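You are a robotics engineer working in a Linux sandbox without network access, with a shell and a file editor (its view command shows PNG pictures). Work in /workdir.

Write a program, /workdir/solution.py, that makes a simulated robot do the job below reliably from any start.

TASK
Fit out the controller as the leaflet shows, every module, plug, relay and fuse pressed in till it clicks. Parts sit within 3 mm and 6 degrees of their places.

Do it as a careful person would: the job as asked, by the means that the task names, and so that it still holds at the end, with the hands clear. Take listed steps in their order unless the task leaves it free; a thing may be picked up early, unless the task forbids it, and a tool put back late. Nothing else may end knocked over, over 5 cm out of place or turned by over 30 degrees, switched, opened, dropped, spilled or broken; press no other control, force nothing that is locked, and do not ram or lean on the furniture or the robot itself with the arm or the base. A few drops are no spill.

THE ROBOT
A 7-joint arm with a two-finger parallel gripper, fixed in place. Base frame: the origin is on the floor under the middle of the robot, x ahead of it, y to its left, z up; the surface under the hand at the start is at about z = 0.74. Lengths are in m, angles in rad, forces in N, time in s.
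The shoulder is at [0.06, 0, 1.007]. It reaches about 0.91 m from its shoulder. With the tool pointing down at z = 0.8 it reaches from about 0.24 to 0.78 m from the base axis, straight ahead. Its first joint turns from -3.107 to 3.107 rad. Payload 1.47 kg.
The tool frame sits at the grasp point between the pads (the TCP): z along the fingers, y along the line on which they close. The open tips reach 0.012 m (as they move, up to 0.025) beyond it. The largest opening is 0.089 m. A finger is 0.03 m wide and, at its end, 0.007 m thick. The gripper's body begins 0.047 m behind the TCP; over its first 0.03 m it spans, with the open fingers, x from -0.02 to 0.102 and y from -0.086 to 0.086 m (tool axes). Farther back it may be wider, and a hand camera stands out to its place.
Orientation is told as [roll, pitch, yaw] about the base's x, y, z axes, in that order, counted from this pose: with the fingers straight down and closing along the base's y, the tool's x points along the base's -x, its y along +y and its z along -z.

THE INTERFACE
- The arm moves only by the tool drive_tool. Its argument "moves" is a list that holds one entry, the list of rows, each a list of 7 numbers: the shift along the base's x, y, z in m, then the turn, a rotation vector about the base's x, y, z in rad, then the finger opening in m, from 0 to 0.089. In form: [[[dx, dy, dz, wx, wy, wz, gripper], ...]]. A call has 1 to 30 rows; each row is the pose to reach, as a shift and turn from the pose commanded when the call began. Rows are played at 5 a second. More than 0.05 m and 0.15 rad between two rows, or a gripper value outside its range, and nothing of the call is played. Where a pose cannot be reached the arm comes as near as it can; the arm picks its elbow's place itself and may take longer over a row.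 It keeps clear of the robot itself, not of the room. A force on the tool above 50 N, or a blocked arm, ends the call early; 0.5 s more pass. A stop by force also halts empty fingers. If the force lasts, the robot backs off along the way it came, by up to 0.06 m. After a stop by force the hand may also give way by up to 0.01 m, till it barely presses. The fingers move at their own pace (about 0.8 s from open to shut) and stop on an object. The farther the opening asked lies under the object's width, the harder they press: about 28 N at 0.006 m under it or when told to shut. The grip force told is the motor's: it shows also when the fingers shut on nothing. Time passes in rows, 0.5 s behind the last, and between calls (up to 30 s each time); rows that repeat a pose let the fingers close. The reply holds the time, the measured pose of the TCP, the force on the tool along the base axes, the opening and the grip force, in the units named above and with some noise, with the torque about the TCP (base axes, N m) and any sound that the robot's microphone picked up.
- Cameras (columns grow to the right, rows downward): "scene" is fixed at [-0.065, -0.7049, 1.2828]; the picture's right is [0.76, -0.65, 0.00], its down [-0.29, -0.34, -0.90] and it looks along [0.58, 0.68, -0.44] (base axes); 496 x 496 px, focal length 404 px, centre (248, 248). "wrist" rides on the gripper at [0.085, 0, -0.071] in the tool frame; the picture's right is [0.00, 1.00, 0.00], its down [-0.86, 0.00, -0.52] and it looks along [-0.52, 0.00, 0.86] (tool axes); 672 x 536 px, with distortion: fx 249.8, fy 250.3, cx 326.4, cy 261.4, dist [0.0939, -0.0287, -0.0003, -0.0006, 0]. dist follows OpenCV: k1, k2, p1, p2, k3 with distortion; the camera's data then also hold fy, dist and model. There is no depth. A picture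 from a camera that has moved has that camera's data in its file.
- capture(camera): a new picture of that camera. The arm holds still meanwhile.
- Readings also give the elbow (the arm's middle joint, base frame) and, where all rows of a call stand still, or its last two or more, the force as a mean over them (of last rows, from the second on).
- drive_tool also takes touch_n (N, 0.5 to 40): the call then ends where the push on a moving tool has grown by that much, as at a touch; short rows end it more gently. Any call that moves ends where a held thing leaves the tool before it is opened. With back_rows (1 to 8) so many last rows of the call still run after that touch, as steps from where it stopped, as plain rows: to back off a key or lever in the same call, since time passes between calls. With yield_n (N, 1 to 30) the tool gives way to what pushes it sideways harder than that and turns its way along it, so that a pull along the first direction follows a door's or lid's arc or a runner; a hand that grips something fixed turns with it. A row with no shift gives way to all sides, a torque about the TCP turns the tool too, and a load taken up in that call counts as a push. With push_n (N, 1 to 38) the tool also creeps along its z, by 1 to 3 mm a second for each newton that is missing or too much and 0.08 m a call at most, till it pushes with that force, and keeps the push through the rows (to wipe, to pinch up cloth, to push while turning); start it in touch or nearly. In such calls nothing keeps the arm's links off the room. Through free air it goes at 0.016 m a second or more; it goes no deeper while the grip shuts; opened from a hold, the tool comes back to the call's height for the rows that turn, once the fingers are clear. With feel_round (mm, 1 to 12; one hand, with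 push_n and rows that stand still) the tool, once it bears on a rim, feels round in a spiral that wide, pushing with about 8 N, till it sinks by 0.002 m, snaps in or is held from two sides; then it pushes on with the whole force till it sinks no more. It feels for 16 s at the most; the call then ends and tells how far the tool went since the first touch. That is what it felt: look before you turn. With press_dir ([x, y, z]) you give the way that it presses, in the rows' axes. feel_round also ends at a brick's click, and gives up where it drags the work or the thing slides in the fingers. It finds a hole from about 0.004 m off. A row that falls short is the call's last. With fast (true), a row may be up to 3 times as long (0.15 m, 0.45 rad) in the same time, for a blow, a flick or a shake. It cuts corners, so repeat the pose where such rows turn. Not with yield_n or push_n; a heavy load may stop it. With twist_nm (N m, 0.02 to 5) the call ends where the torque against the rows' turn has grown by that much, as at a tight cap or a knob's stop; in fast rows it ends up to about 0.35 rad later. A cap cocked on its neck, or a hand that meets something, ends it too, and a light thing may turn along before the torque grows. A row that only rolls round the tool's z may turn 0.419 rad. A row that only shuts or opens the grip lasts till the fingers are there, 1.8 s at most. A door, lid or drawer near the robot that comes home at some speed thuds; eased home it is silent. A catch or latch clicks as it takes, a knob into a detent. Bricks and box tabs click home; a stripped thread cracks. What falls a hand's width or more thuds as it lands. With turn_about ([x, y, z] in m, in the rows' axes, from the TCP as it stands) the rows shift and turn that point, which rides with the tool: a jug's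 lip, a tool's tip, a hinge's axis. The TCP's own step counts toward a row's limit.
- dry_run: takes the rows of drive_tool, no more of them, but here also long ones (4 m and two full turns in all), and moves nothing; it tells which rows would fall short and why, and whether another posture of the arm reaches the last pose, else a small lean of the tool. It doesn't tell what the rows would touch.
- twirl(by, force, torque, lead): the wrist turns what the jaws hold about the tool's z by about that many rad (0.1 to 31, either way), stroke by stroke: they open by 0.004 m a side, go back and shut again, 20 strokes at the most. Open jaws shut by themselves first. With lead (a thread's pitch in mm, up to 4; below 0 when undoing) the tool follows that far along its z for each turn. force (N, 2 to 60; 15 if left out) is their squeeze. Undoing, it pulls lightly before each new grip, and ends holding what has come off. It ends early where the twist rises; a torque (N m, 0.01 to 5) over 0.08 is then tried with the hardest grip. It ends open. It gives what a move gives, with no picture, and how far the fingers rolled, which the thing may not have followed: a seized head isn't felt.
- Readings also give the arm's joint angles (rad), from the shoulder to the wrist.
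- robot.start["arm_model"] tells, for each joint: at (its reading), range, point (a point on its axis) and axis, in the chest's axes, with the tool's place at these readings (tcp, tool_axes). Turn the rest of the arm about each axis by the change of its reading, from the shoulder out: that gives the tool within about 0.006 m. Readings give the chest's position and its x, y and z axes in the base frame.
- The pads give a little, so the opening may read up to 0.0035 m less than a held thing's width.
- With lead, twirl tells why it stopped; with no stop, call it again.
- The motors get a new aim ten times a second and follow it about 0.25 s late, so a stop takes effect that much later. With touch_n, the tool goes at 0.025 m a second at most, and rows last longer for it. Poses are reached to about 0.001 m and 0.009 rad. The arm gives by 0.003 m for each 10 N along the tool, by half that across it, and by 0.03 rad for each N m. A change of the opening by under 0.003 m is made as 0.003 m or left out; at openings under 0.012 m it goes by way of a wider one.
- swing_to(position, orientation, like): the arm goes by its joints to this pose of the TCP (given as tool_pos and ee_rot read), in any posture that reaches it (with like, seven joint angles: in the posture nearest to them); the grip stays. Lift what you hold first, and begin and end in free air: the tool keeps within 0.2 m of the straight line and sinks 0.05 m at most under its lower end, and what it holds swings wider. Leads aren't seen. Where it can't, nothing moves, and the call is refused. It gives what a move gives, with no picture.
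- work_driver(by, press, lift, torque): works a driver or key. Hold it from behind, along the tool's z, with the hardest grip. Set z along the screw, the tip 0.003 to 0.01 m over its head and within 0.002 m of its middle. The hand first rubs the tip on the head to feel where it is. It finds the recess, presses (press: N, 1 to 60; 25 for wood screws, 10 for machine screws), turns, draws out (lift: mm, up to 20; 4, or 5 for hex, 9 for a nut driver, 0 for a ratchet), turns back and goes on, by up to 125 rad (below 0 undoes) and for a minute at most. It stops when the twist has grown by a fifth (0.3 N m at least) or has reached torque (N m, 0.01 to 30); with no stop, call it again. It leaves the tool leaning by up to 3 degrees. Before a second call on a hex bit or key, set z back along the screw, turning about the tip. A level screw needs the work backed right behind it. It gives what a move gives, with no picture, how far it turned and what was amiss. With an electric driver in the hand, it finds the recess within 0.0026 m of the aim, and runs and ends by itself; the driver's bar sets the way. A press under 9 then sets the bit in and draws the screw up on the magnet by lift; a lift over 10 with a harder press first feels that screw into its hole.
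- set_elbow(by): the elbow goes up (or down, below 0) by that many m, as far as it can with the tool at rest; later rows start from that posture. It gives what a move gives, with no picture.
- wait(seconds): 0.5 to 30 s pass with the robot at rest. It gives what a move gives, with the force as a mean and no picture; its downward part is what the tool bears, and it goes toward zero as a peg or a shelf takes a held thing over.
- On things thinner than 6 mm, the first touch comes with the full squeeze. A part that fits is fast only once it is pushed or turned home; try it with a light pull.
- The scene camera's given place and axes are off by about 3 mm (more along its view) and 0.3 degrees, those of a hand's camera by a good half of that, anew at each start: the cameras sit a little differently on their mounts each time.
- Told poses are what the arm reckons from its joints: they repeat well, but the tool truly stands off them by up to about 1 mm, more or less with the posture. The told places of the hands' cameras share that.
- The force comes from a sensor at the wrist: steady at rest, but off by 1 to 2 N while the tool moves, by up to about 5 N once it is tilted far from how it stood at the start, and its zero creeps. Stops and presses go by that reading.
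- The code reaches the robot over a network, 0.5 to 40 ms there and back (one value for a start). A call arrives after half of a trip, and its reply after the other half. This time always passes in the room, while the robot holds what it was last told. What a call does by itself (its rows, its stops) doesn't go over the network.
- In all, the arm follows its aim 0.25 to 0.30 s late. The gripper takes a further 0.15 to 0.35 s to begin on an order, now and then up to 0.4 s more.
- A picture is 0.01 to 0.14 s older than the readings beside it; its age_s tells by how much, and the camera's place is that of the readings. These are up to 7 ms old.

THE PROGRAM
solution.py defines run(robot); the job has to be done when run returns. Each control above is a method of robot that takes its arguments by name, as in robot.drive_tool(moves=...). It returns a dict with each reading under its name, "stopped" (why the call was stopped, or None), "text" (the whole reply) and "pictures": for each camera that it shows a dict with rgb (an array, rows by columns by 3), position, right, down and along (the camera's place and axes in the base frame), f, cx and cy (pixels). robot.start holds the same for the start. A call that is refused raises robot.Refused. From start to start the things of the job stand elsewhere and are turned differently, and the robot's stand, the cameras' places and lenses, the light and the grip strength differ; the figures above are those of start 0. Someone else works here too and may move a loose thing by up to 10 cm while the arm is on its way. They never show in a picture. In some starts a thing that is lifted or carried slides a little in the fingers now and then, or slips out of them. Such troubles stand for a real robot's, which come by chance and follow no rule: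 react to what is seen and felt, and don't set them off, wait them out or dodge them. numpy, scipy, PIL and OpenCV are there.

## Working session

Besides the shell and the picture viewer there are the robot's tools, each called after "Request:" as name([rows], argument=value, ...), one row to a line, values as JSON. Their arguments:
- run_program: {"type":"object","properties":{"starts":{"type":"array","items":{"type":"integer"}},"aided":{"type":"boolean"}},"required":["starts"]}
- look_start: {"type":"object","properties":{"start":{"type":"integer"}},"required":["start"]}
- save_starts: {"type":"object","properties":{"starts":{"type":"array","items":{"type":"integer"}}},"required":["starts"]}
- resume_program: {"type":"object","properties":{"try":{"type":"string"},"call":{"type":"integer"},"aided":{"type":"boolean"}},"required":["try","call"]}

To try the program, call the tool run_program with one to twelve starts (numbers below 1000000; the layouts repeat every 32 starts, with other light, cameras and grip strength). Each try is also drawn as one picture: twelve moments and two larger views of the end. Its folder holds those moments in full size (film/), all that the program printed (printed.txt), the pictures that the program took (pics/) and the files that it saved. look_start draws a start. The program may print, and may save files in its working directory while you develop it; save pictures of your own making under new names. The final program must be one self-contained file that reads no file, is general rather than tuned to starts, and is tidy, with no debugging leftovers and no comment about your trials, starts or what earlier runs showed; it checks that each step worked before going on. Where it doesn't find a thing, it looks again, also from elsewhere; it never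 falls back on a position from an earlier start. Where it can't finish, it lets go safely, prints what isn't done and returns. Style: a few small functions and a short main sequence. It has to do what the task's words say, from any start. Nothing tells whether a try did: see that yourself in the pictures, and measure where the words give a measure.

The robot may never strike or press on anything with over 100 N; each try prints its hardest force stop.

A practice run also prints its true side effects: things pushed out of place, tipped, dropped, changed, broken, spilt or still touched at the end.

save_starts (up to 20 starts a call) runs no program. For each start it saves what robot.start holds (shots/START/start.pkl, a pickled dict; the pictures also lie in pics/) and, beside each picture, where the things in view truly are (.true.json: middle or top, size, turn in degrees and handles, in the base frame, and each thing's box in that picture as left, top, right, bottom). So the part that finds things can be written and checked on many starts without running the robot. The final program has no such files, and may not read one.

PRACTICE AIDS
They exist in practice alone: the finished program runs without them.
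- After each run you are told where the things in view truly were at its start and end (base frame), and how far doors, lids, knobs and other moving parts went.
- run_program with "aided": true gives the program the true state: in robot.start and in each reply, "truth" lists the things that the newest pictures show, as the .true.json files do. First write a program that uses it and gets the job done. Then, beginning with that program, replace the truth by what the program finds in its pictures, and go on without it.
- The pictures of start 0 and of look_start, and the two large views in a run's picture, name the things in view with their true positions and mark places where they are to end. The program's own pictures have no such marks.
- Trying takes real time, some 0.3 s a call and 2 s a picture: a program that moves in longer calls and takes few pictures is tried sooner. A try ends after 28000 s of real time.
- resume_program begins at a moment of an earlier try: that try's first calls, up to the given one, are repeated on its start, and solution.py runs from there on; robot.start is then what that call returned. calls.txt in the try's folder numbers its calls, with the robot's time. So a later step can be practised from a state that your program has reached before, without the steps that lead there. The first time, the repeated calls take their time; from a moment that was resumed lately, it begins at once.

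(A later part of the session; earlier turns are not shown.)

```bash
cd /workdir && ls && wc -l src/* && cat build.sh && cat src/10_model.py src/15_kit.py
```

```text
__pycache__
ba.py
build.sh
cam4.npy
col.py
col2.py
dev.py
dims.py
dims2.py
dims3.py
dims4.py
ed.py
exp1.py
exp2.py
exp3.py
exp4.py
exp5.py
exp6.py
exp7.py
exp8.py
hooks.py
lib0.py
lib1.py
old
pics
runs
shots
solution.py
src
start0
t1.py
tcal.py
tfind.py
tgrip.py
thue.py
tleaf.py
tplan.py
tslide.py
tslide2.py
ttrack.py
v
viz.py
zoom.py
zoom2.py
  146 src/10_model.py
   76 src/15_kit.py
  153 src/20_arm.py
  151 src/30_vision.py
  309 src/35_fit.py
  143 src/40_plan.py
  164 src/45_cell.py
  134 src/50_main.py
 1276 total
#!/bin/bash
cd /workdir; cat src/[1-5]*.py > solution.py
for f in "$@"; do cat $f >> solution.py; done
python3 -c "exec(compile(open('/workdir/solution.py').read(),'s','exec'))" && rm -f log.txt && wc -l solution.py
"""Fit out the controller: modules, supply plug and key, terminal plugs, relays and fuses.

The wrist camera finds the board, the leaflet and the loose parts. Each part is then picked,
measured in the hand and pushed home until it snaps. A part that has been moved or has slipped
is looked for again, and is set down in a better way first if it cannot go in as it lies.
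"""
import itertools
from collections import namedtuple
from functools import cached_property

import cv2
import numpy as np
from scipy import ndimage
from scipy.optimize import least_squares
from scipy.spatial.transform import Rotation

MM = 0.001
TABLE = 0.74
UP = np.array([0.0, 0.0, 1.0])
RANDOM = np.random.default_rng(0)


class Trouble(Exception):
    """A step did not work out as planned."""


# ---------------------------------------------------------------- geometry
# A pose is a 4 x 4 matrix. Most of these functions also take stacks of poses.

Box = namedtuple("Box", "pose half")
inverse = np.linalg.inv


def pose(position=(0, 0, 0), axes=np.eye(3)):
    matrix = np.zeros(np.broadcast_shapes(np.shape(position)[:-1], np.shape(axes)[:-2]) + (4, 4))
    matrix[..., :3, :3], matrix[..., :3, 3], matrix[..., 3, 3] = axes, position, 1
    return matrix


def turn(vector):
    return Rotation.from_rotvec(vector).as_matrix()


def turn_between(start, end):
    return Rotation.from_matrix(end[..., :3, :3] @ start[:3, :3].T).as_rotvec()


def apart(first, second):
    """The distance and the angle between two poses."""
    return length(first[:3, 3] - second[:3, 3]), length(turn_between(first, second))


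def apply(frame, points):
    return np.swapaxes(frame[..., :3, :3] @ np.swapaxes(points, -1, -2) + frame[..., :3, 3:], -1, -2)


def raised(frame, height):
    return pose(UP * height) @ frame


def length(vectors):
    return np.sqrt(np.einsum("...i,...i", vectors, vectors))


def unit(vectors):
    return vectors / (length(vectors)[..., None] + 1e-12)


def heading(vectors):
    return np.arctan2(vectors[..., 1], vectors[..., 0])


def wrapped(angle):
    return (angle + np.pi) % (2 * np.pi) - np.pi


def grid(*ticks):
    return np.stack(np.meshgrid(*ticks, indexing="ij"), -1).reshape(-1, len(ticks))


def span(low, high):
    """The box between two corners given in mm."""
    low, high = np.array(low) * MM, np.array(high) * MM
    return Box(pose((low + high) / 2), np.abs(high - low) / 2)


def collar(x, y, long, wide, foot, top):
    """The four walls of a socket for a part of that length and width, all in mm."""
    a, b, wall = long / 2 + 0.4, wide / 2 + 0.4, 2.9
    return [box for s in (-1, 1) for box in (
        span((x + s * a, y - b - wall, foot), (x + s * (a + wall), y + b + wall, top)),
        span((x - a - wall, y + s * b, foot), (x + a + wall, y + s * (b + wall), top)))]


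def placed(frame, boxes):
    return [Box(frame @ box.pose, box.half) for box in boxes]


def outside(points, box):
    """How far points lie outside a box."""
    local = (points - box.pose[:3, 3]) @ box.pose[:3, :3]
    return length(np.maximum(np.abs(local) - box.half, 0))


def separation(poses, halves, box):
    """The widest gap between each of some boxes and another, over the separating axes."""
    local = inverse(box.pose) @ poses
    own = np.swapaxes(local[:, :3, :3], 1, 2)
    other = np.broadcast_to(np.eye(3), own.shape)
    crossed = np.cross(own[:, :, None], other[:, None]).reshape(-1, 9, 3)
    axes = np.concatenate([own, other, unit(crossed)], 1)
    extent = np.abs(axes) @ box.half + (np.abs(axes @ local[:, :3, :3]) * halves[:, None]).sum(-1)
    return (np.abs(axes @ local[:, :3, 3:])[..., 0] - extent).max(1)


def clearance(frames, riding, fixed, limit=0.02):
    """For each frame, how far the boxes that ride on it stay from the fixed ones, up to a limit."""
    poses = frames[:, None] @ np.array([box.pose for box in riding])
    halves = np.array([box.half for box in riding])
    centres, radii = poses[..., :3, 3], length(halves)
    middle = centres.mean((0, 1))
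    extent = (length(centres - middle) + radii).max()
    least = np.full(len(frames), limit)
    for box in fixed:
        if outside(middle, box) < extent + limit:
            at, which = np.nonzero((outside(centres, box) - radii < least[:, None]) & (least[:, None] > 0))
            if len(at):
                np.minimum.at(least, at, separation(poses[at, which], halves[which], box))
    return least


def hidden(eye, points, boxes):
    """Which points have a box between them and the eye."""
    blocked = np.zeros(len(points), bool)
    centres = np.array([box.pose[:3, 3] for box in boxes]).reshape(-1, 3) - eye
    cones = length(centres) ** 2 - np.array([box.half @ box.half for box in boxes])
    within = centres @ unit(points - eye).T > np.where(cones > 0, np.sqrt(np.abs(cones)), -np.inf)[:, None]
    for k in np.flatnonzero(within.any(1)):
        axes, half, near = boxes[k].pose[:3, :3].T, boxes[k].half[:, None], np.flatnonzero(within[k])
        origin, way = -axes @ centres[k, :, None], axes @ (points[near] - eye).T + 1e-12
        a, b = (-half - origin) / way, (half - origin) / way
        enter, leave = np.minimum(a, b).max(0), np.maximum(a, b).min(0)
        blocked[near[(enter < leave) & (enter < 1) & (leave > 0)]] = True
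    return blocked


# ---------------------------------------------------------------- the kit and the leaflet's steps
# A part's frame is at its middle, x towards the board's rear and z up. The board's frame is on the
# table under the middle of the module row. Measures are given in mm; a seat is where a foot goes.

class Kind:
    """One sort of part: its body, what stands out from it and the marks on its faces."""

    def __init__(self, name, colour, size, depth, seats, extras=(), marks=()):
        self.name, self.colour, self.size, self.depth = name, colour, np.array(size) * MM, depth * MM
        self.seats = [pose(np.array(seat) * MM + UP * self.size[2] / 2) for seat in seats]
        self.body, self.extras, self.marks = Box(pose(), self.size / 2), list(extras), list(marks)
        self.bulk = [self.body] + self.extras
        self.keyed = bool(extras)

    @cached_property
    def grips(self):
        return [grip_table(self, axis) for axis in range(3)]

    @cached_property
    def skin(self):
        return skin_points(self)

    @cached_property
    def outline(self):
        return edge_points(self)


def module(name, colour, width, y, socket):
    side = width / 2
    walls = collar(-16, 0, *socket, 28, 35)
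    marks = [("white", span((13, 2.5 - side, 28), (27, side - 2.5, 28.5))),
             (None, span((-40.5, 2.5 - side, 3), (-40, side - 2.5, 17))),
             (colour, span((-19.3 - socket[0] / 2, -3.3 - socket[1] / 2, 28),
                            (-12.7 + socket[0] / 2, 3.3 + socket[1] / 2, 35)))]
    marks += [(colour, span((x - 1, -side - 0.1, 3), (x + 1, side + 0.1, 19))) for x in range(-28, 29, 7)]
    return Kind(name, colour, (80, width, 56), 10, [(0, y, 16)], walls + [span((40, -4, -28), (43, 4, -4))], marks)


def plug(name, colour, long, y):
    poles = np.linspace(4 - long / 2, long / 2 - 4, round(long / 7)) * 0.92
    marks = [(colour, span((x - 2, -2, 13), (x + 2, 2, 13.2))) for x in poles]
    marks += [(colour, span((x - 2, -8.1, 2), (x + 2, 8.1, 7))) for x in poles]
    return Kind(name, colour, (long, 16, 26), 7, [(-16, y, 72)], marks=marks)


def fuse(name, colour, y):
    return Kind(name, colour, (28, 14, 28), 8, [(-105, y, 18)], marks=[("print", span((-8, -4, 14), (8, 4, 14.2)))])


KEY = Kind("memory key", "purple", (22, 14, 26), 7, [(-16, 68, 72)],
           marks=[("purple", span((x - 0.6, -7.7, -3), (x + 0.6, 7.7, 13.5))) for x in (-6, 0, 6)])
RELAY = Kind("relay", "amber", (28, 22, 36), 8, [(-105, y, 18) for y in (152, 106, 60, 14, -32)],
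             marks=[("white", span((-14, -11, 16), (14, 11, 18.2))), ("black", span((-14, -11, -18.2), (14, 11, -13))),
                    ("orange", span((-5, -4, 18), (5, 4, 19)))])
MODULES = [module("power module", "grey", 48, 136, (28, 16)), module("processor module", "black", 40, 68, (22, 14)),
           module("input module", "blue", 28, 10, (36, 16)), module("output module", "red", 28, -42, (36, 16)),
           module("analogue module", "yellow", 28, -94, (36, 16)), module("bus module", "green", 28, -146, (36, 16))]
PLUGS = [plug("supply plug", "orange", 28, 136), KEY, plug("blue plug", "blue", 36, 10), plug("red plug", "red", 36, -42),
         plug("yellow plug", "yellow", 36, -94), plug("green plug", "green", 36, -146)]
FUSES = [fuse("1 A fuse", "brown", -80), fuse("2 A fuse", "pink", -119), fuse("4 A fuse", "teal", -158)]
ORDER = MODULES + PLUGS + [RELAY] + FUSES

SOCKETS = [(seat[:3, 3] / MM - UP * kind.size[2] / MM / 2, kind.size / MM)
           for kind in MODULES + [RELAY] + FUSES for seat in kind.seats]
BOARD = [span((-140, -183, 0), (58, 183, 3)), span((-62, -170, 0), (46, 170, 16))]
BOARD += [wall for (x, y, _), size in SOCKETS for wall in collar(x, y, *size[:2], 3, 26)]
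CONTACTS = [(foot + np.outer(np.arange(count) * 4 - 2 * count + 1, (1, 0, 0))) * MM
            for foot, size in SOCKETS for count in [13 if size[0] > 50 else 4]]
LEAN = pose(axes=turn((0, np.pi / 6, 0)))
LEAFLET = placed(LEAN, [span((-4, -214, 0), (10, 214, 300))])
LEAFLET += [span((foot * 0.58 + 35, -210, foot), (160, 210, foot + 60)) for foot in (0, 60, 120)]
ROOM = [span((200, -900, 600), (1200, 900, TABLE / MM)), span((200, 620, 700), (1200, 900, 1500)),
        span((1050, -900, 700), (1200, 900, 1500))]
CLUTTER = [span((200, -900, 600), (1200, 900, TABLE / MM + 75))]
```

```bash
cd /workdir && cat src/20_arm.py src/30_vision.py
```

```text
# ---------------------------------------------------------------- the hand and the arm

OPEN = 0.089
LEVEL = np.diag([-1.0, 1.0, -1.0])
CAMERA = np.array([0.085, 0.0, -0.071])
SHOULDER = np.array([0.06, 0.0, 1.007])
REACH = 0.638
PUSH = 25


def attitude(yaw, pitch):
    """Tool axes with the camera ahead along yaw and the fingers leaning ahead by pitch."""
    return Rotation.from_euler("ZY", [yaw, -pitch]).as_matrix() @ np.diag([1.0, -1.0, -1.0])


def tip_length(gap):
    """How far the fingertips reach beyond the TCP; they swing on links."""
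    return np.sqrt(0.055 ** 2 - (gap / 2 - 0.009) ** 2) - 0.030


def finger_boxes(gap):
    y, tip = gap / 2 / MM, tip_length(gap) / MM
    pieces = [(15.5, 7, tip - 42, tip), (9.5, 13.5, tip - 45, tip - 12),
              (16, 18, tip - 58, tip - 40), (12, 32, tip - 72, tip - 55)]
    return [span((-x, side * y, top), (x, side * (y + thick), end))
            for x, thick, top, end in pieces for side in (-1, 1)]


def palm_boxes(gap):
    y = gap / 2 / MM + 44
    return [span((-8, -y, -85), (8, y, -52)), span((-22, -52, -80), (22, 52, -47)),
            span((-38, -52, -160), (38, 52, -80))]


def hand_boxes(gap):
    return finger_boxes(gap) + palm_boxes(gap) + [
        span((-61, -25, -120), (-30, 25, -69)), span((-48, -48, -290), (48, 48, -160)),
        span((72, -20, -102), (116, 20, -57)), span((72, -20, -60), (103, 20, -47)),
        span((35, -11, -128), (83, 11, -82))]


def stretch(tools):
    """The distance from the shoulder to the wrist; the arm is straight at 0.649."""
    flange = tools[..., :3, 3] - 0.247 * tools[..., :3, 2] - SHOULDER
    along = (flange * tools[..., :3, 2]).sum(-1)
    return np.hypot(along, np.sqrt((flange ** 2).sum(-1) - along ** 2) - 0.076)


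def twist(tools):
    """How far the hand is turned from having its camera on the far side."""
    bearing = heading(tools[..., :3, 3] - 0.247 * tools[..., :3, 2] - SHOULDER)
    return wrapped(bearing - heading(tools[..., :3, 1]) - np.pi / 2)


class Kinematics:
    """The arm's joints, as told at the start."""

    def __init__(self, start):
        model, chest = start["arm_model"], np.array(start["chest position"])
        self.at, self.range = np.array(model["at"]), np.array(model["range"])
        self.points, self.axes = np.array(model["point"]) + chest, unit(np.array(model["axis"]))
        self.tool = pose(np.array(model["tcp"]) + chest,
                         Rotation.from_matrix(np.transpose(model["tool_axes"])).as_matrix())

    def forward(self, joints):
        """The tool's pose and its Jacobian."""
        spins = turn(self.axes * (joints - self.at)[:, None])
        links = pose(self.points - (spins @ self.points[..., None])[..., 0], spins)
        frames = np.array(list(itertools.accumulate(links, np.matmul)))
        tool = frames[-1] @ self.tool
        axes = (frames[:, :3, :3] @ self.axes[..., None])[..., 0]
        levers = tool[:3, 3] - apply(frames, self.points[:, None])[:, 0]
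        return tool, np.vstack([np.cross(axes, levers).T, axes.T])

    def solve(self, goal, joints=None):
        """Joints for a tool pose, near those given or else with the elbow up; None if there are none."""
        if stretch(goal) > REACH + 0.005:
            return None
        if joints is None:
            bearing = heading(goal[:3, 3] - 0.247 * goal[:3, 2] - SHOULDER)
            joints = np.array([bearing, 0.2, 0, 1.6, 0, 1.2, twist(goal)])
        ease = np.array([1, 1, 0.3, 1, 0.6, 1, 1])
        for _ in range(60):
            tool, jacobian = self.forward(joints)
            error = np.r_[goal[:3, 3] - tool[:3, 3], turn_between(tool, goal)]
            if np.abs(error).max() < 3e-4:
                inside = (joints > self.range[:, 0] + 0.15) & (joints < self.range[:, 1] - 0.15)
                return joints if inside.all() else None
            jacobian = jacobian * ease
            step = ease * (jacobian.T @ np.linalg.solve(jacobian @ jacobian.T + 1e-4 * np.eye(6), error))
            joints = joints + step * min(1, 0.3 / np.abs(step).max())
        return None

    def sweep(self, first, last):
        """The tool's poses along a swing between two sets of joints."""
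        count = int(np.abs(last - first)[:6].max() / 0.025 + abs(last - first)[6] / 0.1) + 2
        return np.array([self.forward(joints)[0] for joints in np.linspace(first, last, count)])


class Arm:
    """Moves the tool to poses of the base frame and keeps the newest readings."""

    def __init__(self, robot):
        self.robot, self.kinematics = robot, Kinematics(robot.start)
        self.opening, self.snaps = min(OPEN, robot.start["finger_gap"]), 0
        self.note(robot.start)
        self.aim = self.tool

    def note(self, reply):
        self.tool = pose(reply["tool_pos"], Rotation.from_euler("xyz", reply["ee_rot"]).as_matrix() @ LEVEL)
        self.joints, self.force = np.array(reply["joint angles"]), np.array(reply["force"])
        self.gap, self.stopped = reply["finger_gap"], reply["stopped"]
        self.snaps += any(line.startswith("heard") and ("snap" in line or "click" in line)
                          for line in reply["text"].splitlines())

    def play(self, rows, **options):
        rows = [[float(value) for value in row] + [self.opening] for row in rows]
        self.note(self.robot.drive_tool(moves=[rows], **options))

    def settle(self, goal):
        distance, angle = apart(self.tool, goal)
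        arrived = distance < 0.003 and angle < 0.03 and not self.stopped
        self.aim = goal if arrived else self.tool
        return arrived

    def drive(self, goal, **options):
        """Go straight to a pose; tell whether the tool got there."""
        way = np.r_[goal[:3, 3] - self.tool[:3, 3], turn_between(self.aim, goal)]
        count = int(max(length(way[:3]) / 0.03, length(way[3:]) / 0.12)) + 1
        self.play([way * k / count for k in range(1, count + 1)] + [way], **options)
        return self.settle(goal)

    def swing(self, goal, joints):
        """Go to a pose by the joints; tell whether the tool got there."""
        angles = Rotation.from_matrix(goal[:3, :3] @ LEVEL).as_euler("xyz")
        self.note(self.robot.swing_to(position=goal[:3, 3].tolist(), orientation=angles.tolist(), like=joints.tolist()))
        return self.settle(goal)

    def set_fingers(self, opening):
        self.opening = float(np.clip(opening, 0, OPEN))
        self.play([np.zeros(6)])

    def rest(self):
        self.note(self.robot.wait(seconds=0.5))

    def press(self, **options):
        """Bear down firmly, then ease off."""
        self.play([np.zeros(6)] * 8, push_n=PUSH, press_dir=[0, 0, -1], **options)
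        if self.force[2] > 6:
            self.play([np.zeros(6)] * 5, push_n=2, press_dir=[0, 0, -1])
        self.aim = self.tool


# ---------------------------------------------------------------- pictures

TABLE_TINT = np.array([1.045, 1.0, 0.9], np.float32)
HUES = {"red": (3, 11, 0.35), "orange": (20, 10, 0.42), "brown": (18, 12, 0.3), "yellow": (45, 11, 0.4),
        "green": (128, 30, 0.28), "teal": (178, 18, 0.28), "blue": (219, 15, 0.35), "purple": (268, 22, 0.28),
        "pink": (340, 14, 0.25)}


def ramp(values, low, high):
    return np.clip((values - low) / (high - low), 0, 1)


def blur(image, sigma):
    return cv2.GaussianBlur(image, (0, 0), sigma)


def sample(image, pixels):
    """The image's values at pixel positions, 0 outside it."""
    flat = pixels.reshape(-1, 2).astype(np.float32)
    padded = np.resize(flat, (len(flat) // 1024 + 1, 1024, 2))
    values = cv2.remap(image, padded, None, cv2.INTER_LINEAR)
    return values.reshape((-1,) + image.shape[2:])[:len(flat)].reshape(pixels.shape[:-1] + image.shape[2:])


def told_pose(picture):
    axes = Rotation.from_matrix(np.transpose([picture["right"], picture["down"], picture["along"]]))
    return pose(picture["position"], axes.as_matrix())


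class Eye:
    """The wrist camera: how it sits on its mount, and the table's colour in its pictures."""

    def __init__(self, picture, tool):
        self.lens = np.array([[picture["f"], 0, picture["cx"]], [0, picture["fy"], picture["cy"]], [0, 0, 1]])
        self.distortion, self.shape = np.array(picture["dist"], float), picture["rgb"].shape[:2]
        self.coarse = grid(np.arange(0.5, self.shape[0], 2), np.arange(0.5, self.shape[1], 2))[:, ::-1]
        plane = cv2.undistortPoints(self.coarse[:, None].copy(), self.lens, self.distortion)[:, 0]
        self.rays = unit(np.c_[plane, np.ones(len(plane))])
        self.to_tool, self.mount, self.table = inverse(told_pose(picture)) @ tool, pose(), None

    def project(self, points):
        """Pixels of points given in the camera's frame."""
        depth = np.maximum(points[..., 2], 1e-3)
        x, y = points[..., 0] / depth, points[..., 1] / depth
        k1, k2, p1, p2, k3 = self.distortion
        r2 = np.minimum(x * x + y * y, 3.0)
        gain = 1 + r2 * (k1 + r2 * (k2 + r2 * k3)) + 2 * (p1 * y + p2 * x) * (r2 < 3)
        return np.stack([self.lens[0, 0] * (x * gain + p2 * r2) + self.lens[0, 2],
                         self.lens[1, 1] * (y * gain + p1 * r2) + self.lens[1, 2]], -1)

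    def spread(self, coarse):
        """A picture-sized map from values on the coarse rays."""
        return cv2.resize(coarse.astype(np.float32).reshape(self.shape[0] // 2, -1), self.shape[::-1])


class View:
    """One picture, with the maps that are drawn from it."""

    def __init__(self, eye, picture, gap):
        self.eye, self.image, self.colours = eye, picture["rgb"].astype(np.float32), {}
        self.told = told_pose(picture)
        self.tool = self.told @ eye.to_tool
        self.hand = placed(self.tool, finger_boxes(gap) + palm_boxes(gap))

    @property
    def camera(self):
        return self.told @ self.eye.mount

    def project(self, points):
        return self.eye.project(apply(inverse(self.camera), points))

    def covered(self, boxes, margin=0.002):
        """The pixels on which any of these boxes show."""
        far = apply(self.camera, self.eye.rays)
        return self.eye.spread(hidden(self.camera[:3, 3], far, [Box(b.pose, b.half + margin) for b in boxes]))

    @cached_property
    def open(self):
        """The pixels that the hand leaves free."""
        return 1 - self.covered(self.hand)

    @cached_property
    def on_table(self):
        rays = self.eye.rays @ self.camera[:3, :3].T
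        hits = self.camera[:3, 3] + rays * (TABLE - self.camera[2, 3]) / np.minimum(rays[:, 2:], -1e-3)
        return self.eye.spread((np.abs(hits[:, 0] - 0.62) < 0.39) & (np.abs(hits[:, 1] + 0.01) < 0.61))

    @cached_property
    def tones(self):
        """Hue, saturation, brightness against the table nearby, and how much bluer than the table."""
        image = blur(self.image, 0.8) / self.eye.table
        logs = np.log(image + 0.04)
        blueness = logs[..., 2] - (logs[..., 0] + logs[..., 1]) / 2
        bare = (np.abs(blueness) < 0.06) * (np.abs(logs[..., 0] - logs[..., 1]) < 0.05) * self.open * self.on_table
        total, count = (blur(cv2.resize(m, None, fx=1 / 8, fy=1 / 8, interpolation=cv2.INTER_AREA), 6)
                        for m in (bare * image[..., 1], bare))
        light = cv2.resize((total + 0.008) / (count + 0.01), self.eye.shape[::-1])
        hue, saturation, value = cv2.split(cv2.cvtColor(image * TABLE_TINT, cv2.COLOR_RGB2HSV))
        return hue, saturation, value / light, blueness

    def colour(self, name):
        """For each pixel, from -1 to 1, how surely it has that colour."""
        if name not in self.colours:
            self.colours[name] = (colour_evidence(name, *self.tones) * self.open).astype(np.float32)
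        return self.colours[name]

    @cached_property
    def gold(self):
        """How much each pixel looks like a thin, warm stripe."""
        image = self.image / self.eye.table * TABLE_TINT
        warmth = np.sqrt(np.maximum(image[..., :2].mean(-1) - image[..., 2], 0) + 0.02)
        return cv2.morphologyEx(warmth, cv2.MORPH_TOPHAT, np.ones((17, 17))) * self.open

    @cached_property
    def slopes(self):
        """The picture's structure tensor, scaled so that faint and strong edges weigh much alike."""
        image = blur(np.sqrt(self.image + 4), 0.7)
        dx, dy = (cv2.Sobel(image, cv2.CV_32F, *order, scale=1 / 8) for order in ((1, 0), (0, 1)))
        tensor = np.stack([(dx * dx).sum(-1), 2 * (dx * dy).sum(-1), (dy * dy).sum(-1)], -1)
        strength = np.sqrt(tensor[..., 0] + tensor[..., 2])
        peak = blur(cv2.dilate(strength, np.ones((5, 5))), 1.2)
        tensor /= (peak + 2 * np.median(strength) + 0.12)[..., None] ** 2
        return np.dstack([tensor, np.ones_like(peak)])


def colour_evidence(name, hue, saturation, value, blueness):
    neutral = ramp(blueness, 0.04, 0.09) * ramp(saturation, 0.32, 0.22)
    if name == "white":
        bright = blur(cv2.dilate(value, np.ones((3, 3))), 1)
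        return neutral * (1 + ramp(bright, 0.5, 0.9)) - 1
    if name == "paper":
        return 2 * ramp(np.abs(blueness), 0.03, 0.08) - 1
    if name == "print":
        pale = np.log(value * (1 - saturation) + 0.05)
        return 1.5 * blur(ramp(cv2.morphologyEx(pale, cv2.MORPH_TOPHAT, np.ones((9, 9))), 0.15, 0.4), 2) - 0.2
    if name == "grey":
        against = np.maximum(ramp(saturation, 0.25, 0.4), ramp(value, 0.7, 0.9) * (1 - neutral))
        return neutral * ramp(value, 1.1, 0.9) * ramp(value, 0.3, 0.55) - against
    if name == "black":
        return 2 * ramp(value, 0.6, 0.35) * ramp(saturation * value, 0.16, 0.09) - 1
    if name == "amber":
        tinted = ramp(saturation, 0.25, 0.4) * ramp(np.abs(hue - 38), 28, 18)
        return 0.5 * np.maximum(tinted, 0.5 * ramp(value, 0.7, 0.4)) - 0.5 * ramp(value, 0.75, 0.95) * (1 - tinted)
    middle, width, least = HUES[name]
    match = ramp(np.abs((hue - middle + 180) % 360 - 180), width + 3, width - 3)
    match *= ramp(saturation, least - 0.08, least + 0.08)
    if name in ("orange", "brown"):
        match *= ramp(value, 0.3, 0.6) if name == "orange" else ramp(value, 1.1, 0.8)
    return (match - (1 - match) * (1 - 0.7 * neutral)) * ramp(value, 0.08, 0.25)
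```

```bash
cd /workdir && cat src/35_fit.py
```

```text
# ---------------------------------------------------------------- fitting poses to pictures

FACES = [turn(np.array(vector) * np.pi / 2) for vector in
         [(0, 0, 0), (1, 0, 0), (-1, 0, 0), (0, 1, 0), (0, -1, 0), (2, 0, 0)]]
NEUTRAL = ("white", "grey", "black", "amber")


def skin_points(kind):
    """Points spread over a part's faces, their normals scaled by their share, and their colours."""
    step, points, normals = np.sqrt(kind.size @ np.roll(kind.size, 1)) / 10, [], []
    for axis, side in itertools.product(range(3), (-1, 1)):
        counts = np.maximum(np.round(kind.size / step), 1)
        ticks = [(np.arange(n) + 0.5) / n - 0.5 for n in counts]
        ticks[axis] = [side / 2]
        face = grid(*ticks) * kind.size
        points.append(face)
        normals.append(np.tile(np.eye(3)[axis] * side / kind.size[axis] / len(face), (len(face), 1)))
    points, normals = np.vstack(points), np.vstack(normals)
    colours = np.full(len(points), kind.colour, object)
    for colour, box in kind.marks:
        colours[outside(points, box) < 0.05 * MM] = colour
    return points, normals * 4 / np.abs(normals).sum(), colours


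def edge_points(kind):
    """Points on the edges of a part and of its marks, with tangents and the normals of the faces that meet."""
    step, rows = kind.size.sum() / 30, []
    for k, box in enumerate([Box(pose(), kind.size / 2 - 0.3 * MM)] + [box for _, box in kind.marks]):
        for axis, first, second in itertools.product(range(3), (-1, 1), (-1, 1)):
            along, one, two = np.eye(3)[axis], np.eye(3)[axis - 1] * first, np.eye(3)[axis - 2] * second
            count = round(2 * box.half[axis] / step / (1 if k == 0 else 1.5))
            for share in (np.arange(count) + 0.5) / count * 2 - 1:
                point = box.pose[:3, 3] + (along * share + one + two) * box.half
                excess = np.abs(point) - kind.size / 2
                host = np.sign(point) * (excess == excess.max())
                if k == 0 or excess.max() > 0.05 * MM:
                    rows.append((point, along, one, two) if k == 0 else (point, along, unit(host), unit(host)))
    return np.transpose(rows, (1, 0, 2))


def facing(local, points, normals):
    """How squarely faces turn to the camera, for each pose of a part in the camera's frame."""
    eyes = -(local[:, None, :3, 3] @ local[:, :3, :3])[:, 0]
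    return (eyes @ normals.T - (points * normals).sum(1)) / length(eyes)[:, None]


def colour_votes(kind, frames, view, maps):
    """For each pose, how far the colours agree with it, and how much of the part could be seen."""
    local, votes = inverse(view.camera) @ frames, np.zeros((len(frames), 2))
    for colour, image in maps.items():
        points, normals = (values[kind.skin[2] == colour] for values in kind.skin[:2])
        weights = np.maximum(facing(local, points, normals), 0)
        votes += (weights[:, None] @ sample(image, view.eye.project(apply(local, points))))[:, 0]
    return votes


def edge_votes(kind, frames, view, blockers):
    """For each pose, how well the picture's edges lie on the part's, and how many could be seen."""
    free = ~hidden(view.camera[:3, 3], apply(frames[0], kind.outline[0]), blockers)
    points, tangents, ones, twos = kind.outline[:, free]
    local = inverse(view.camera) @ frames
    squarely = np.maximum(facing(local, points, ones), facing(local, points, twos))
    weights = ramp(squarely, 0.15, 0.35) / (0.4 * len(free))
    expected = np.where((ones == twos).all(1), 0.25, 0.5)
    moments = np.cross(local[:, :3, 3:], local[:, :3, :3], axis=1)
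    x, y = np.swapaxes(local[:, :2, :3] @ np.cross(points, tangents).T + moments[:, :2] @ tangents.T, 0, 1)
    xx, xy, yy, inside = np.moveaxis(sample(view.slopes, view.eye.project(apply(local, points))), -1, 0)
    strength = np.sqrt(np.abs(xx * x * x + xy * x * y + yy * y * y) / (x * x + y * y + 1e-12))
    return np.stack([(weights * (2 * strength - expected * inside)).sum(1), (weights * inside).sum(1)], -1)


def climb(score, frame, spread, count=100, rounds=8, stiffness=0.0):
    """The best pose near a frame, by breeding trials within a spread of shifts and turns in its axes."""
    steps = RANDOM.normal(size=(count, 6)) * (np.arange(count) > 0)[:, None]
    for _ in range(rounds):
        frames = frame @ pose(steps[:, :3] * spread[:3], turn(steps[:, 3:] * spread[3:]))
        values = score(frames) - stiffness * (steps ** 2 * (spread > 0)).sum(1)
        order = np.argsort(-values)[:count // 7]
        a, b, c = steps[order[RANDOM.integers(len(order), size=(3, count - len(order)))]]
        mixed = a + (b - c) * RANDOM.uniform(0.1, 0.8, (len(a), 1)) * RANDOM.uniform(0.5, 1.5, a.shape)
        steps = np.vstack([steps[order], mixed])
    return values[order[0]], frames[order[0]]


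def freedom(axis, shift, spin):
    """The spread of a part that is flat against something across one of its axes."""
    held = np.eye(3)[axis]
    return np.r_[shift * (1 - held), spin * held]


def resting(kind, spot, axes):
    """The pose of a part that lies on the table at a spot with those axes."""
    corners = np.vstack([apply(box.pose, grid(*np.outer(box.half, (-1, 1)))) for box in kind.bulk])
    return pose((spot[0], spot[1], TABLE - (corners @ axes[2]).min()), axes)


class Match:
    """Tells how well poses of a part agree with some pictures, given what else stands there."""

    def __init__(self, kind, views, parts, board=(), leaflet=()):
        self.kind, self.views, self.solids = kind, views, list(parts) + list(board) + list(leaflet)
        self.parts, self.board, self.leaflet, self.cache = parts, board, leaflet, {}

    def maps(self, view):
        """For each of the part's colours, the evidence that nothing else explains, and where there is any."""
        if view not in self.cache:
            free = view.open * (1 - view.covered(self.parts, MM))
            own = view.on_table * (1 - 0.6 * view.covered(self.leaflet))
            plain = np.minimum(own, 1 - 0.6 * view.covered(self.board[:2], 5 * MM))
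            self.cache[view] = {
                name: np.dstack([np.minimum(view.colour(name), plain if name in NEUTRAL else own) * free, free])
                for name in set(self.kind.skin[2]) - {None}}
        return self.cache[view]

    def focus(self, spot, most=4):
        """Keep to the pictures that show a spot best."""
        worth = [sample(view.open, view.project(spot + grid(*[(-0.015, 0.015)] * 3))).mean() ** 2
                 / length(view.camera[:3, 3] - spot) for view in self.views]
        self.used = [self.views[k] for k in np.argsort(worth)[::-1][:most] if worth[k] > 0.1]

    def colours(self, frames):
        return sum((colour_votes(self.kind, frames, view, self.maps(view)) for view in self.used), np.zeros((len(frames), 2)))

    def edges(self, frames):
        return sum((edge_votes(self.kind, frames, view, view.hand + self.solids) for view in self.used), np.zeros((len(frames), 2)))

    def both(self, frames):
        return (self.colours(frames) + self.edges(frames))[:, 0]

    def quality(self, frame):
        """From 0 to about 1: how well a pose fits by its colours and by its edges."""
        return np.array([votes[0, 0] / (votes[0, 1] + 0.1)
                         for votes in (self.colours(frame[None]), self.edges(frame[None]))])

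    def worth(self, frame):
        return np.sqrt(np.prod(np.maximum(self.quality(frame), 0)))

    def refine(self, frame):
        """The best pose close to one at which the part is thought to lie."""
        axis = np.abs(frame[2, :3]).argmax()
        spread = freedom(axis, 0.002, 0.06) + np.eye(6)[axis] * 0.4 * MM
        if abs(frame[2, axis]) < 0.999:
            spread = np.repeat([0.0015, 0.04], 3)
        frame = climb(self.both, frame, spread, 84, 8, 0.004)[1]
        return climb(lambda frames: self.edges(frames)[:, 0], frame, spread / 3, 56, 6, 0.004)[1]


def likely_spots(match, region):
    """The places in a region at which the pictures show most of a part's colours."""
    kind, pixels = match.kind, [view.project(region) for view in match.views]
    for name in ("white", "amber", "black") if kind is RELAY else (kind.colour,):
        evidence, count = sum(sample(blur(np.maximum(match.maps(view)[name], -0.3), 220 * kind.size.min()), at)
                              for view, at in zip(match.views, pixels)).T
        votes = evidence / (count + 1) - (region[:, 2] - TABLE)
        for _ in range(4):
            spot = region[votes.argmax()]
            if votes.max() > 0:
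                yield spot
            votes[length((region - spot)[:, :2]) < 0.6 * kind.size.max() + 0.005] = -9


def lying_at(match, spot):
    """The best of the ways in which a part could lie on the table near a spot: (value, pose)."""
    kind, rough = match.kind, []
    for face in FACES:
        spread = freedom(np.abs(face[2]).argmax(), 0.2 * kind.size.max(), 2.0)
        rough.append(climb(lambda frames: match.colours(frames)[:, 0], resting(kind, spot, face), spread, 140, 6))
    best, fine = max(value for value, _ in rough), []
    for value, frame in rough:
        if value > max(best - 0.25 * abs(best), 0):
            for twin in (frame, pose(frame[:3, 3], turn(UP * np.pi) @ frame[:3, :3]))[:1 + (kind.keyed or abs(frame[2, 2]) < 0.5)]:
                value, twin = climb(match.both, twin, freedom(np.abs(twin[2, :3]).argmax(), 0.0015, 0.08), 56, 6)
                fine.append((value + 0.03 * abs(value) * (twin[2, 2] > 0.5), twin))
    return max(fine or rough, key=lambda entry: entry[0])


def leaning_at(match, spot):
    """The best pose of a part that may lean or lie on other things near a spot: (value, pose)."""
    kind = match.kind

    def score(votes):
        return lambda frames: votes(frames) - 40 * np.abs(clearance(frames, [kind.body], ROOM[:1] + match.solids))

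    spread = np.r_[[0.25 * kind.size.max()] * 3, [0.6] * 3]
    rough = [climb(score(lambda frames: match.colours(frames)[:, 0]), pose(spot, turn(UP * yaw) @ face), spread, 210, 12)
             for face in FACES for yaw in (0, np.pi / 2)]
    fine = [climb(score(match.both), frame @ pose(axes=turn(half)), np.r_[[0.002] * 3, [0.1] * 3], 140, 14)
            for _, frame in sorted(rough, key=lambda entry: -entry[0])[:3] for half in np.eye(4, 3) * np.pi]
    return max(fine, key=lambda entry: entry[0])


def find_part(match, region, guess=None):
    """How well and at what pose the pictures best show a part in a region."""
    found = [(0, None, None)]
    for spot in likely_spots(match, region):
        match.focus(spot)
        frame = lying_at(match, spot)[1]
        found.append((match.worth(frame), frame, spot))
        if found[-1][0] > 0.48:
            return found[-1][:2]
    for _, _, spot in sorted(found[1:], key=lambda entry: -entry[0])[:2]:
        match.focus(spot)
        frame = leaning_at(match, spot)[1]
        found.append((match.worth(frame) - 0.05, frame, spot))
    if guess is not None:
        match.focus(guess[:3, 3])
        frame = match.refine(guess)
        found.append((match.worth(frame) - 0.05, frame, None))
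    return max(found, key=lambda entry: entry[0])[:2]


def find_held(match, frame, axis):
    """The pose in the hand of a part that the fingers have just shut on; None if it is not where it was."""
    match.used, tool, shifts = match.views, match.views[0].tool, np.arange(-100, 101) * 0.25 * MM
    held = inverse(tool) @ frame
    square = turn(np.cross(held[:3, axis] * np.sign(held[1, axis]), (0, 1, 0)))
    held = pose(held[:3, 3] * (1, 0, 1), square @ held[:3, :3])
    frames = pose(np.outer(shifts, unit(np.cross(UP, tool[:3, 1])))) @ tool @ held
    best = np.argmax(match.both(frames) - 0.12 * np.tanh(np.abs(shifts) / 0.003))
    return inverse(tool) @ frames[best] if abs(shifts[best]) < 0.005 else None


def follow_slide(kind, held, axis, before, now):
    """The pose in the hand at which a part looks as it did in an earlier picture, and how alike it looks."""
    frame = before.tool @ held
    points = np.clip(RANDOM.uniform(-0.62, 0.62, (6000, 3)), -0.5, 0.5) * kind.size
    points = points[~hidden(before.camera[:3, 3], apply(frame, points * 1.01), before.hand + placed(frame, kind.bulk))]
    looks = sample(before.slopes, before.project(apply(frame, points)))
    points, looks = points[looks[:, 3] == 1], looks[looks[:, 3] == 1, :3] * (1, 0.5, 1)

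    def likeness(frames):
        seen = sample(now.slopes, now.project(apply(now.tool @ frames, points)))[..., :3] * (1, 0.5, 1)
        return 2 * (seen * looks).sum((1, 2)) / ((seen ** 2).sum((1, 2)) + (looks ** 2).sum())

    spread = freedom(axis, 1.2 * MM + 3 * MM * np.abs(frame[2, :3]), 0.025) + np.eye(6)[axis] * 0.15 * MM
    return climb(likeness, held, spread, 280, 12, 0.012)


def find_board(view):
    """The pose at which the board's rows of contacts lie best on the picture's, and how well they do."""
    rows = np.vstack([row[[0, len(row) // 2, -1]] for row in CONTACTS])
    points = np.stack([rows + (0, side, 0) for side in (0, -0.012, 0.012)])

    def score(frames, image):
        on, left, right = np.moveaxis(sample(image, view.project(apply(frames[:, None], points))), 1, 0)
        return np.tanh((on - np.maximum(left, right)) / 0.1).mean(1)

    x, y, yaw = grid(np.arange(0.45, 0.85, 0.012), np.arange(-0.2, 0.2, 0.005), np.arange(-8, 9) * 0.05).T
    frames = pose(np.c_[x, y, np.full(len(x), TABLE)], turn(np.outer(yaw, UP)))
    soft, sharp = blur(view.gold, 3), blur(view.gold, 1.5)
    values = np.concatenate([score(batch, soft) for batch in np.array_split(frames, 20)])
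    return max((climb(lambda frames: score(frames, sharp), frame, freedom(2, 0.004, 0.02))
                for frame in frames[np.argsort(-values)[:5]]), key=lambda entry: entry[0])


def sight_contacts(view, board):
    """For each row of contacts that a picture shows in full: its middle on the board, and its pixel."""
    blockers, step = view.hand + placed(board, BOARD[2:]), 0.2 * MM
    for row in CONTACTS:
        middle, reach = row.mean(0), row[-1, 0] - row[:, 0].mean() + 4 * MM
        ends = apply(board, row[[0, -1]] + grid((-MM, MM), (-5 * MM, 5 * MM), [0])[:, None]).reshape(-1, 3)
        if hidden(view.camera[:3, 3], ends, blockers).any() or sample(view.open, view.project(ends)).min() < 1:
            continue
        along, across = np.arange(-reach - 7 * MM, reach + 7 * MM, step), np.arange(-70, 71) * step
        patch = sample(view.gold, view.project(apply(board, middle + grid(along, across, [0]))))
        stripes = np.outer(np.abs(along[:, None] + middle[0] - row[:, 0]).min(1) < MM, np.abs(across) < 4.5 * MM)
        scores = cv2.matchTemplate(patch.reshape(stripes.shape), blur(stripes.astype(np.float32), 3)[35:-35, 35:-35],
                                   cv2.TM_CCOEFF_NORMED)
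        if scores.max() > 0.65 and length(view.camera[:3, 3] - ends[0]) < 0.26:
            shift = (np.array(np.unravel_index(scores.argmax(), scores.shape)) - 35) * step
            yield middle, view.project(apply(board, (middle + np.r_[shift, 0])[None]))[0]


def calibrate(eye, views, board):
    """Fit the board's pose and the camera's mount together to the contacts. Returns the board's pose."""
    sightings = [(view, *sighting) for view in views for sighting in sight_contacts(view, board)]
    if len(sightings) < 12:
        raise Trouble("the board's contacts are not seen well")
    doubt = np.array([10, 10, 0.5, 30, 2, 2, 2, 4, 4, 4]) * MM

    def misfit(unknowns):
        change = unknowns * doubt
        eye.mount, frame = pose(change[4:7], turn(change[7:])), board @ pose(change[:3], turn(UP * change[3]))
        errors = [view.project(apply(frame, point[None]))[0] - pixel for view, point, pixel in sightings]
        return np.r_[np.ravel(errors) / 0.4, unknowns], frame

    best = least_squares(lambda unknowns: misfit(unknowns)[0], np.zeros(10), loss="cauchy", f_scale=2)
    return misfit(best.x)[1]


def find_leaflet(views, board):
    """The pose of the leaflet's foot at which its rim parts paper from table best, and how well it does."""
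    rim = np.vstack([grid([0], np.linspace(-0.2, 0.2, 24), [0]), grid([0], (-0.21, 0.21), np.linspace(0.01, 0.1, 8))])
    inward = np.where(rim[:, 2:] == 0, UP, -np.sign(rim) * (0, 1, 0))
    masks = [view.open * (1 - view.covered(placed(board, BOARD))) for view in views]
    maps = [np.dstack([view.colour("paper") * mask, mask]) for view, mask in zip(views, masks)]

    def contrast(frames, step):
        points = apply((frames @ LEAN)[:, None], np.stack([rim + inward * step, rim - inward * step]))
        seen = np.array([sample(image, view.project(points)) for view, image in zip(views, maps)])
        inner, outer = seen[:, :, 0], seen[:, :, 1]
        return (inner[..., 0] * outer[..., 1] - outer[..., 0] * inner[..., 1]).sum((0, 2)) / (2 * len(rim))

    offsets = grid(np.arange(0.07, 0.26, 0.01), np.arange(-0.2, 0.2, 0.01), [0], np.arange(-3, 4) * 0.07)
    frames = board @ pose(offsets[:, :3], turn(offsets[:, 3:] * UP))
    frame = frames[np.argmax(contrast(frames, 0.012))]
    for step in (0.006, 0.003):
        value, frame = climb(lambda frames: contrast(frames, step), frame, freedom(2, step, 4 * step))
    return value, frame
```

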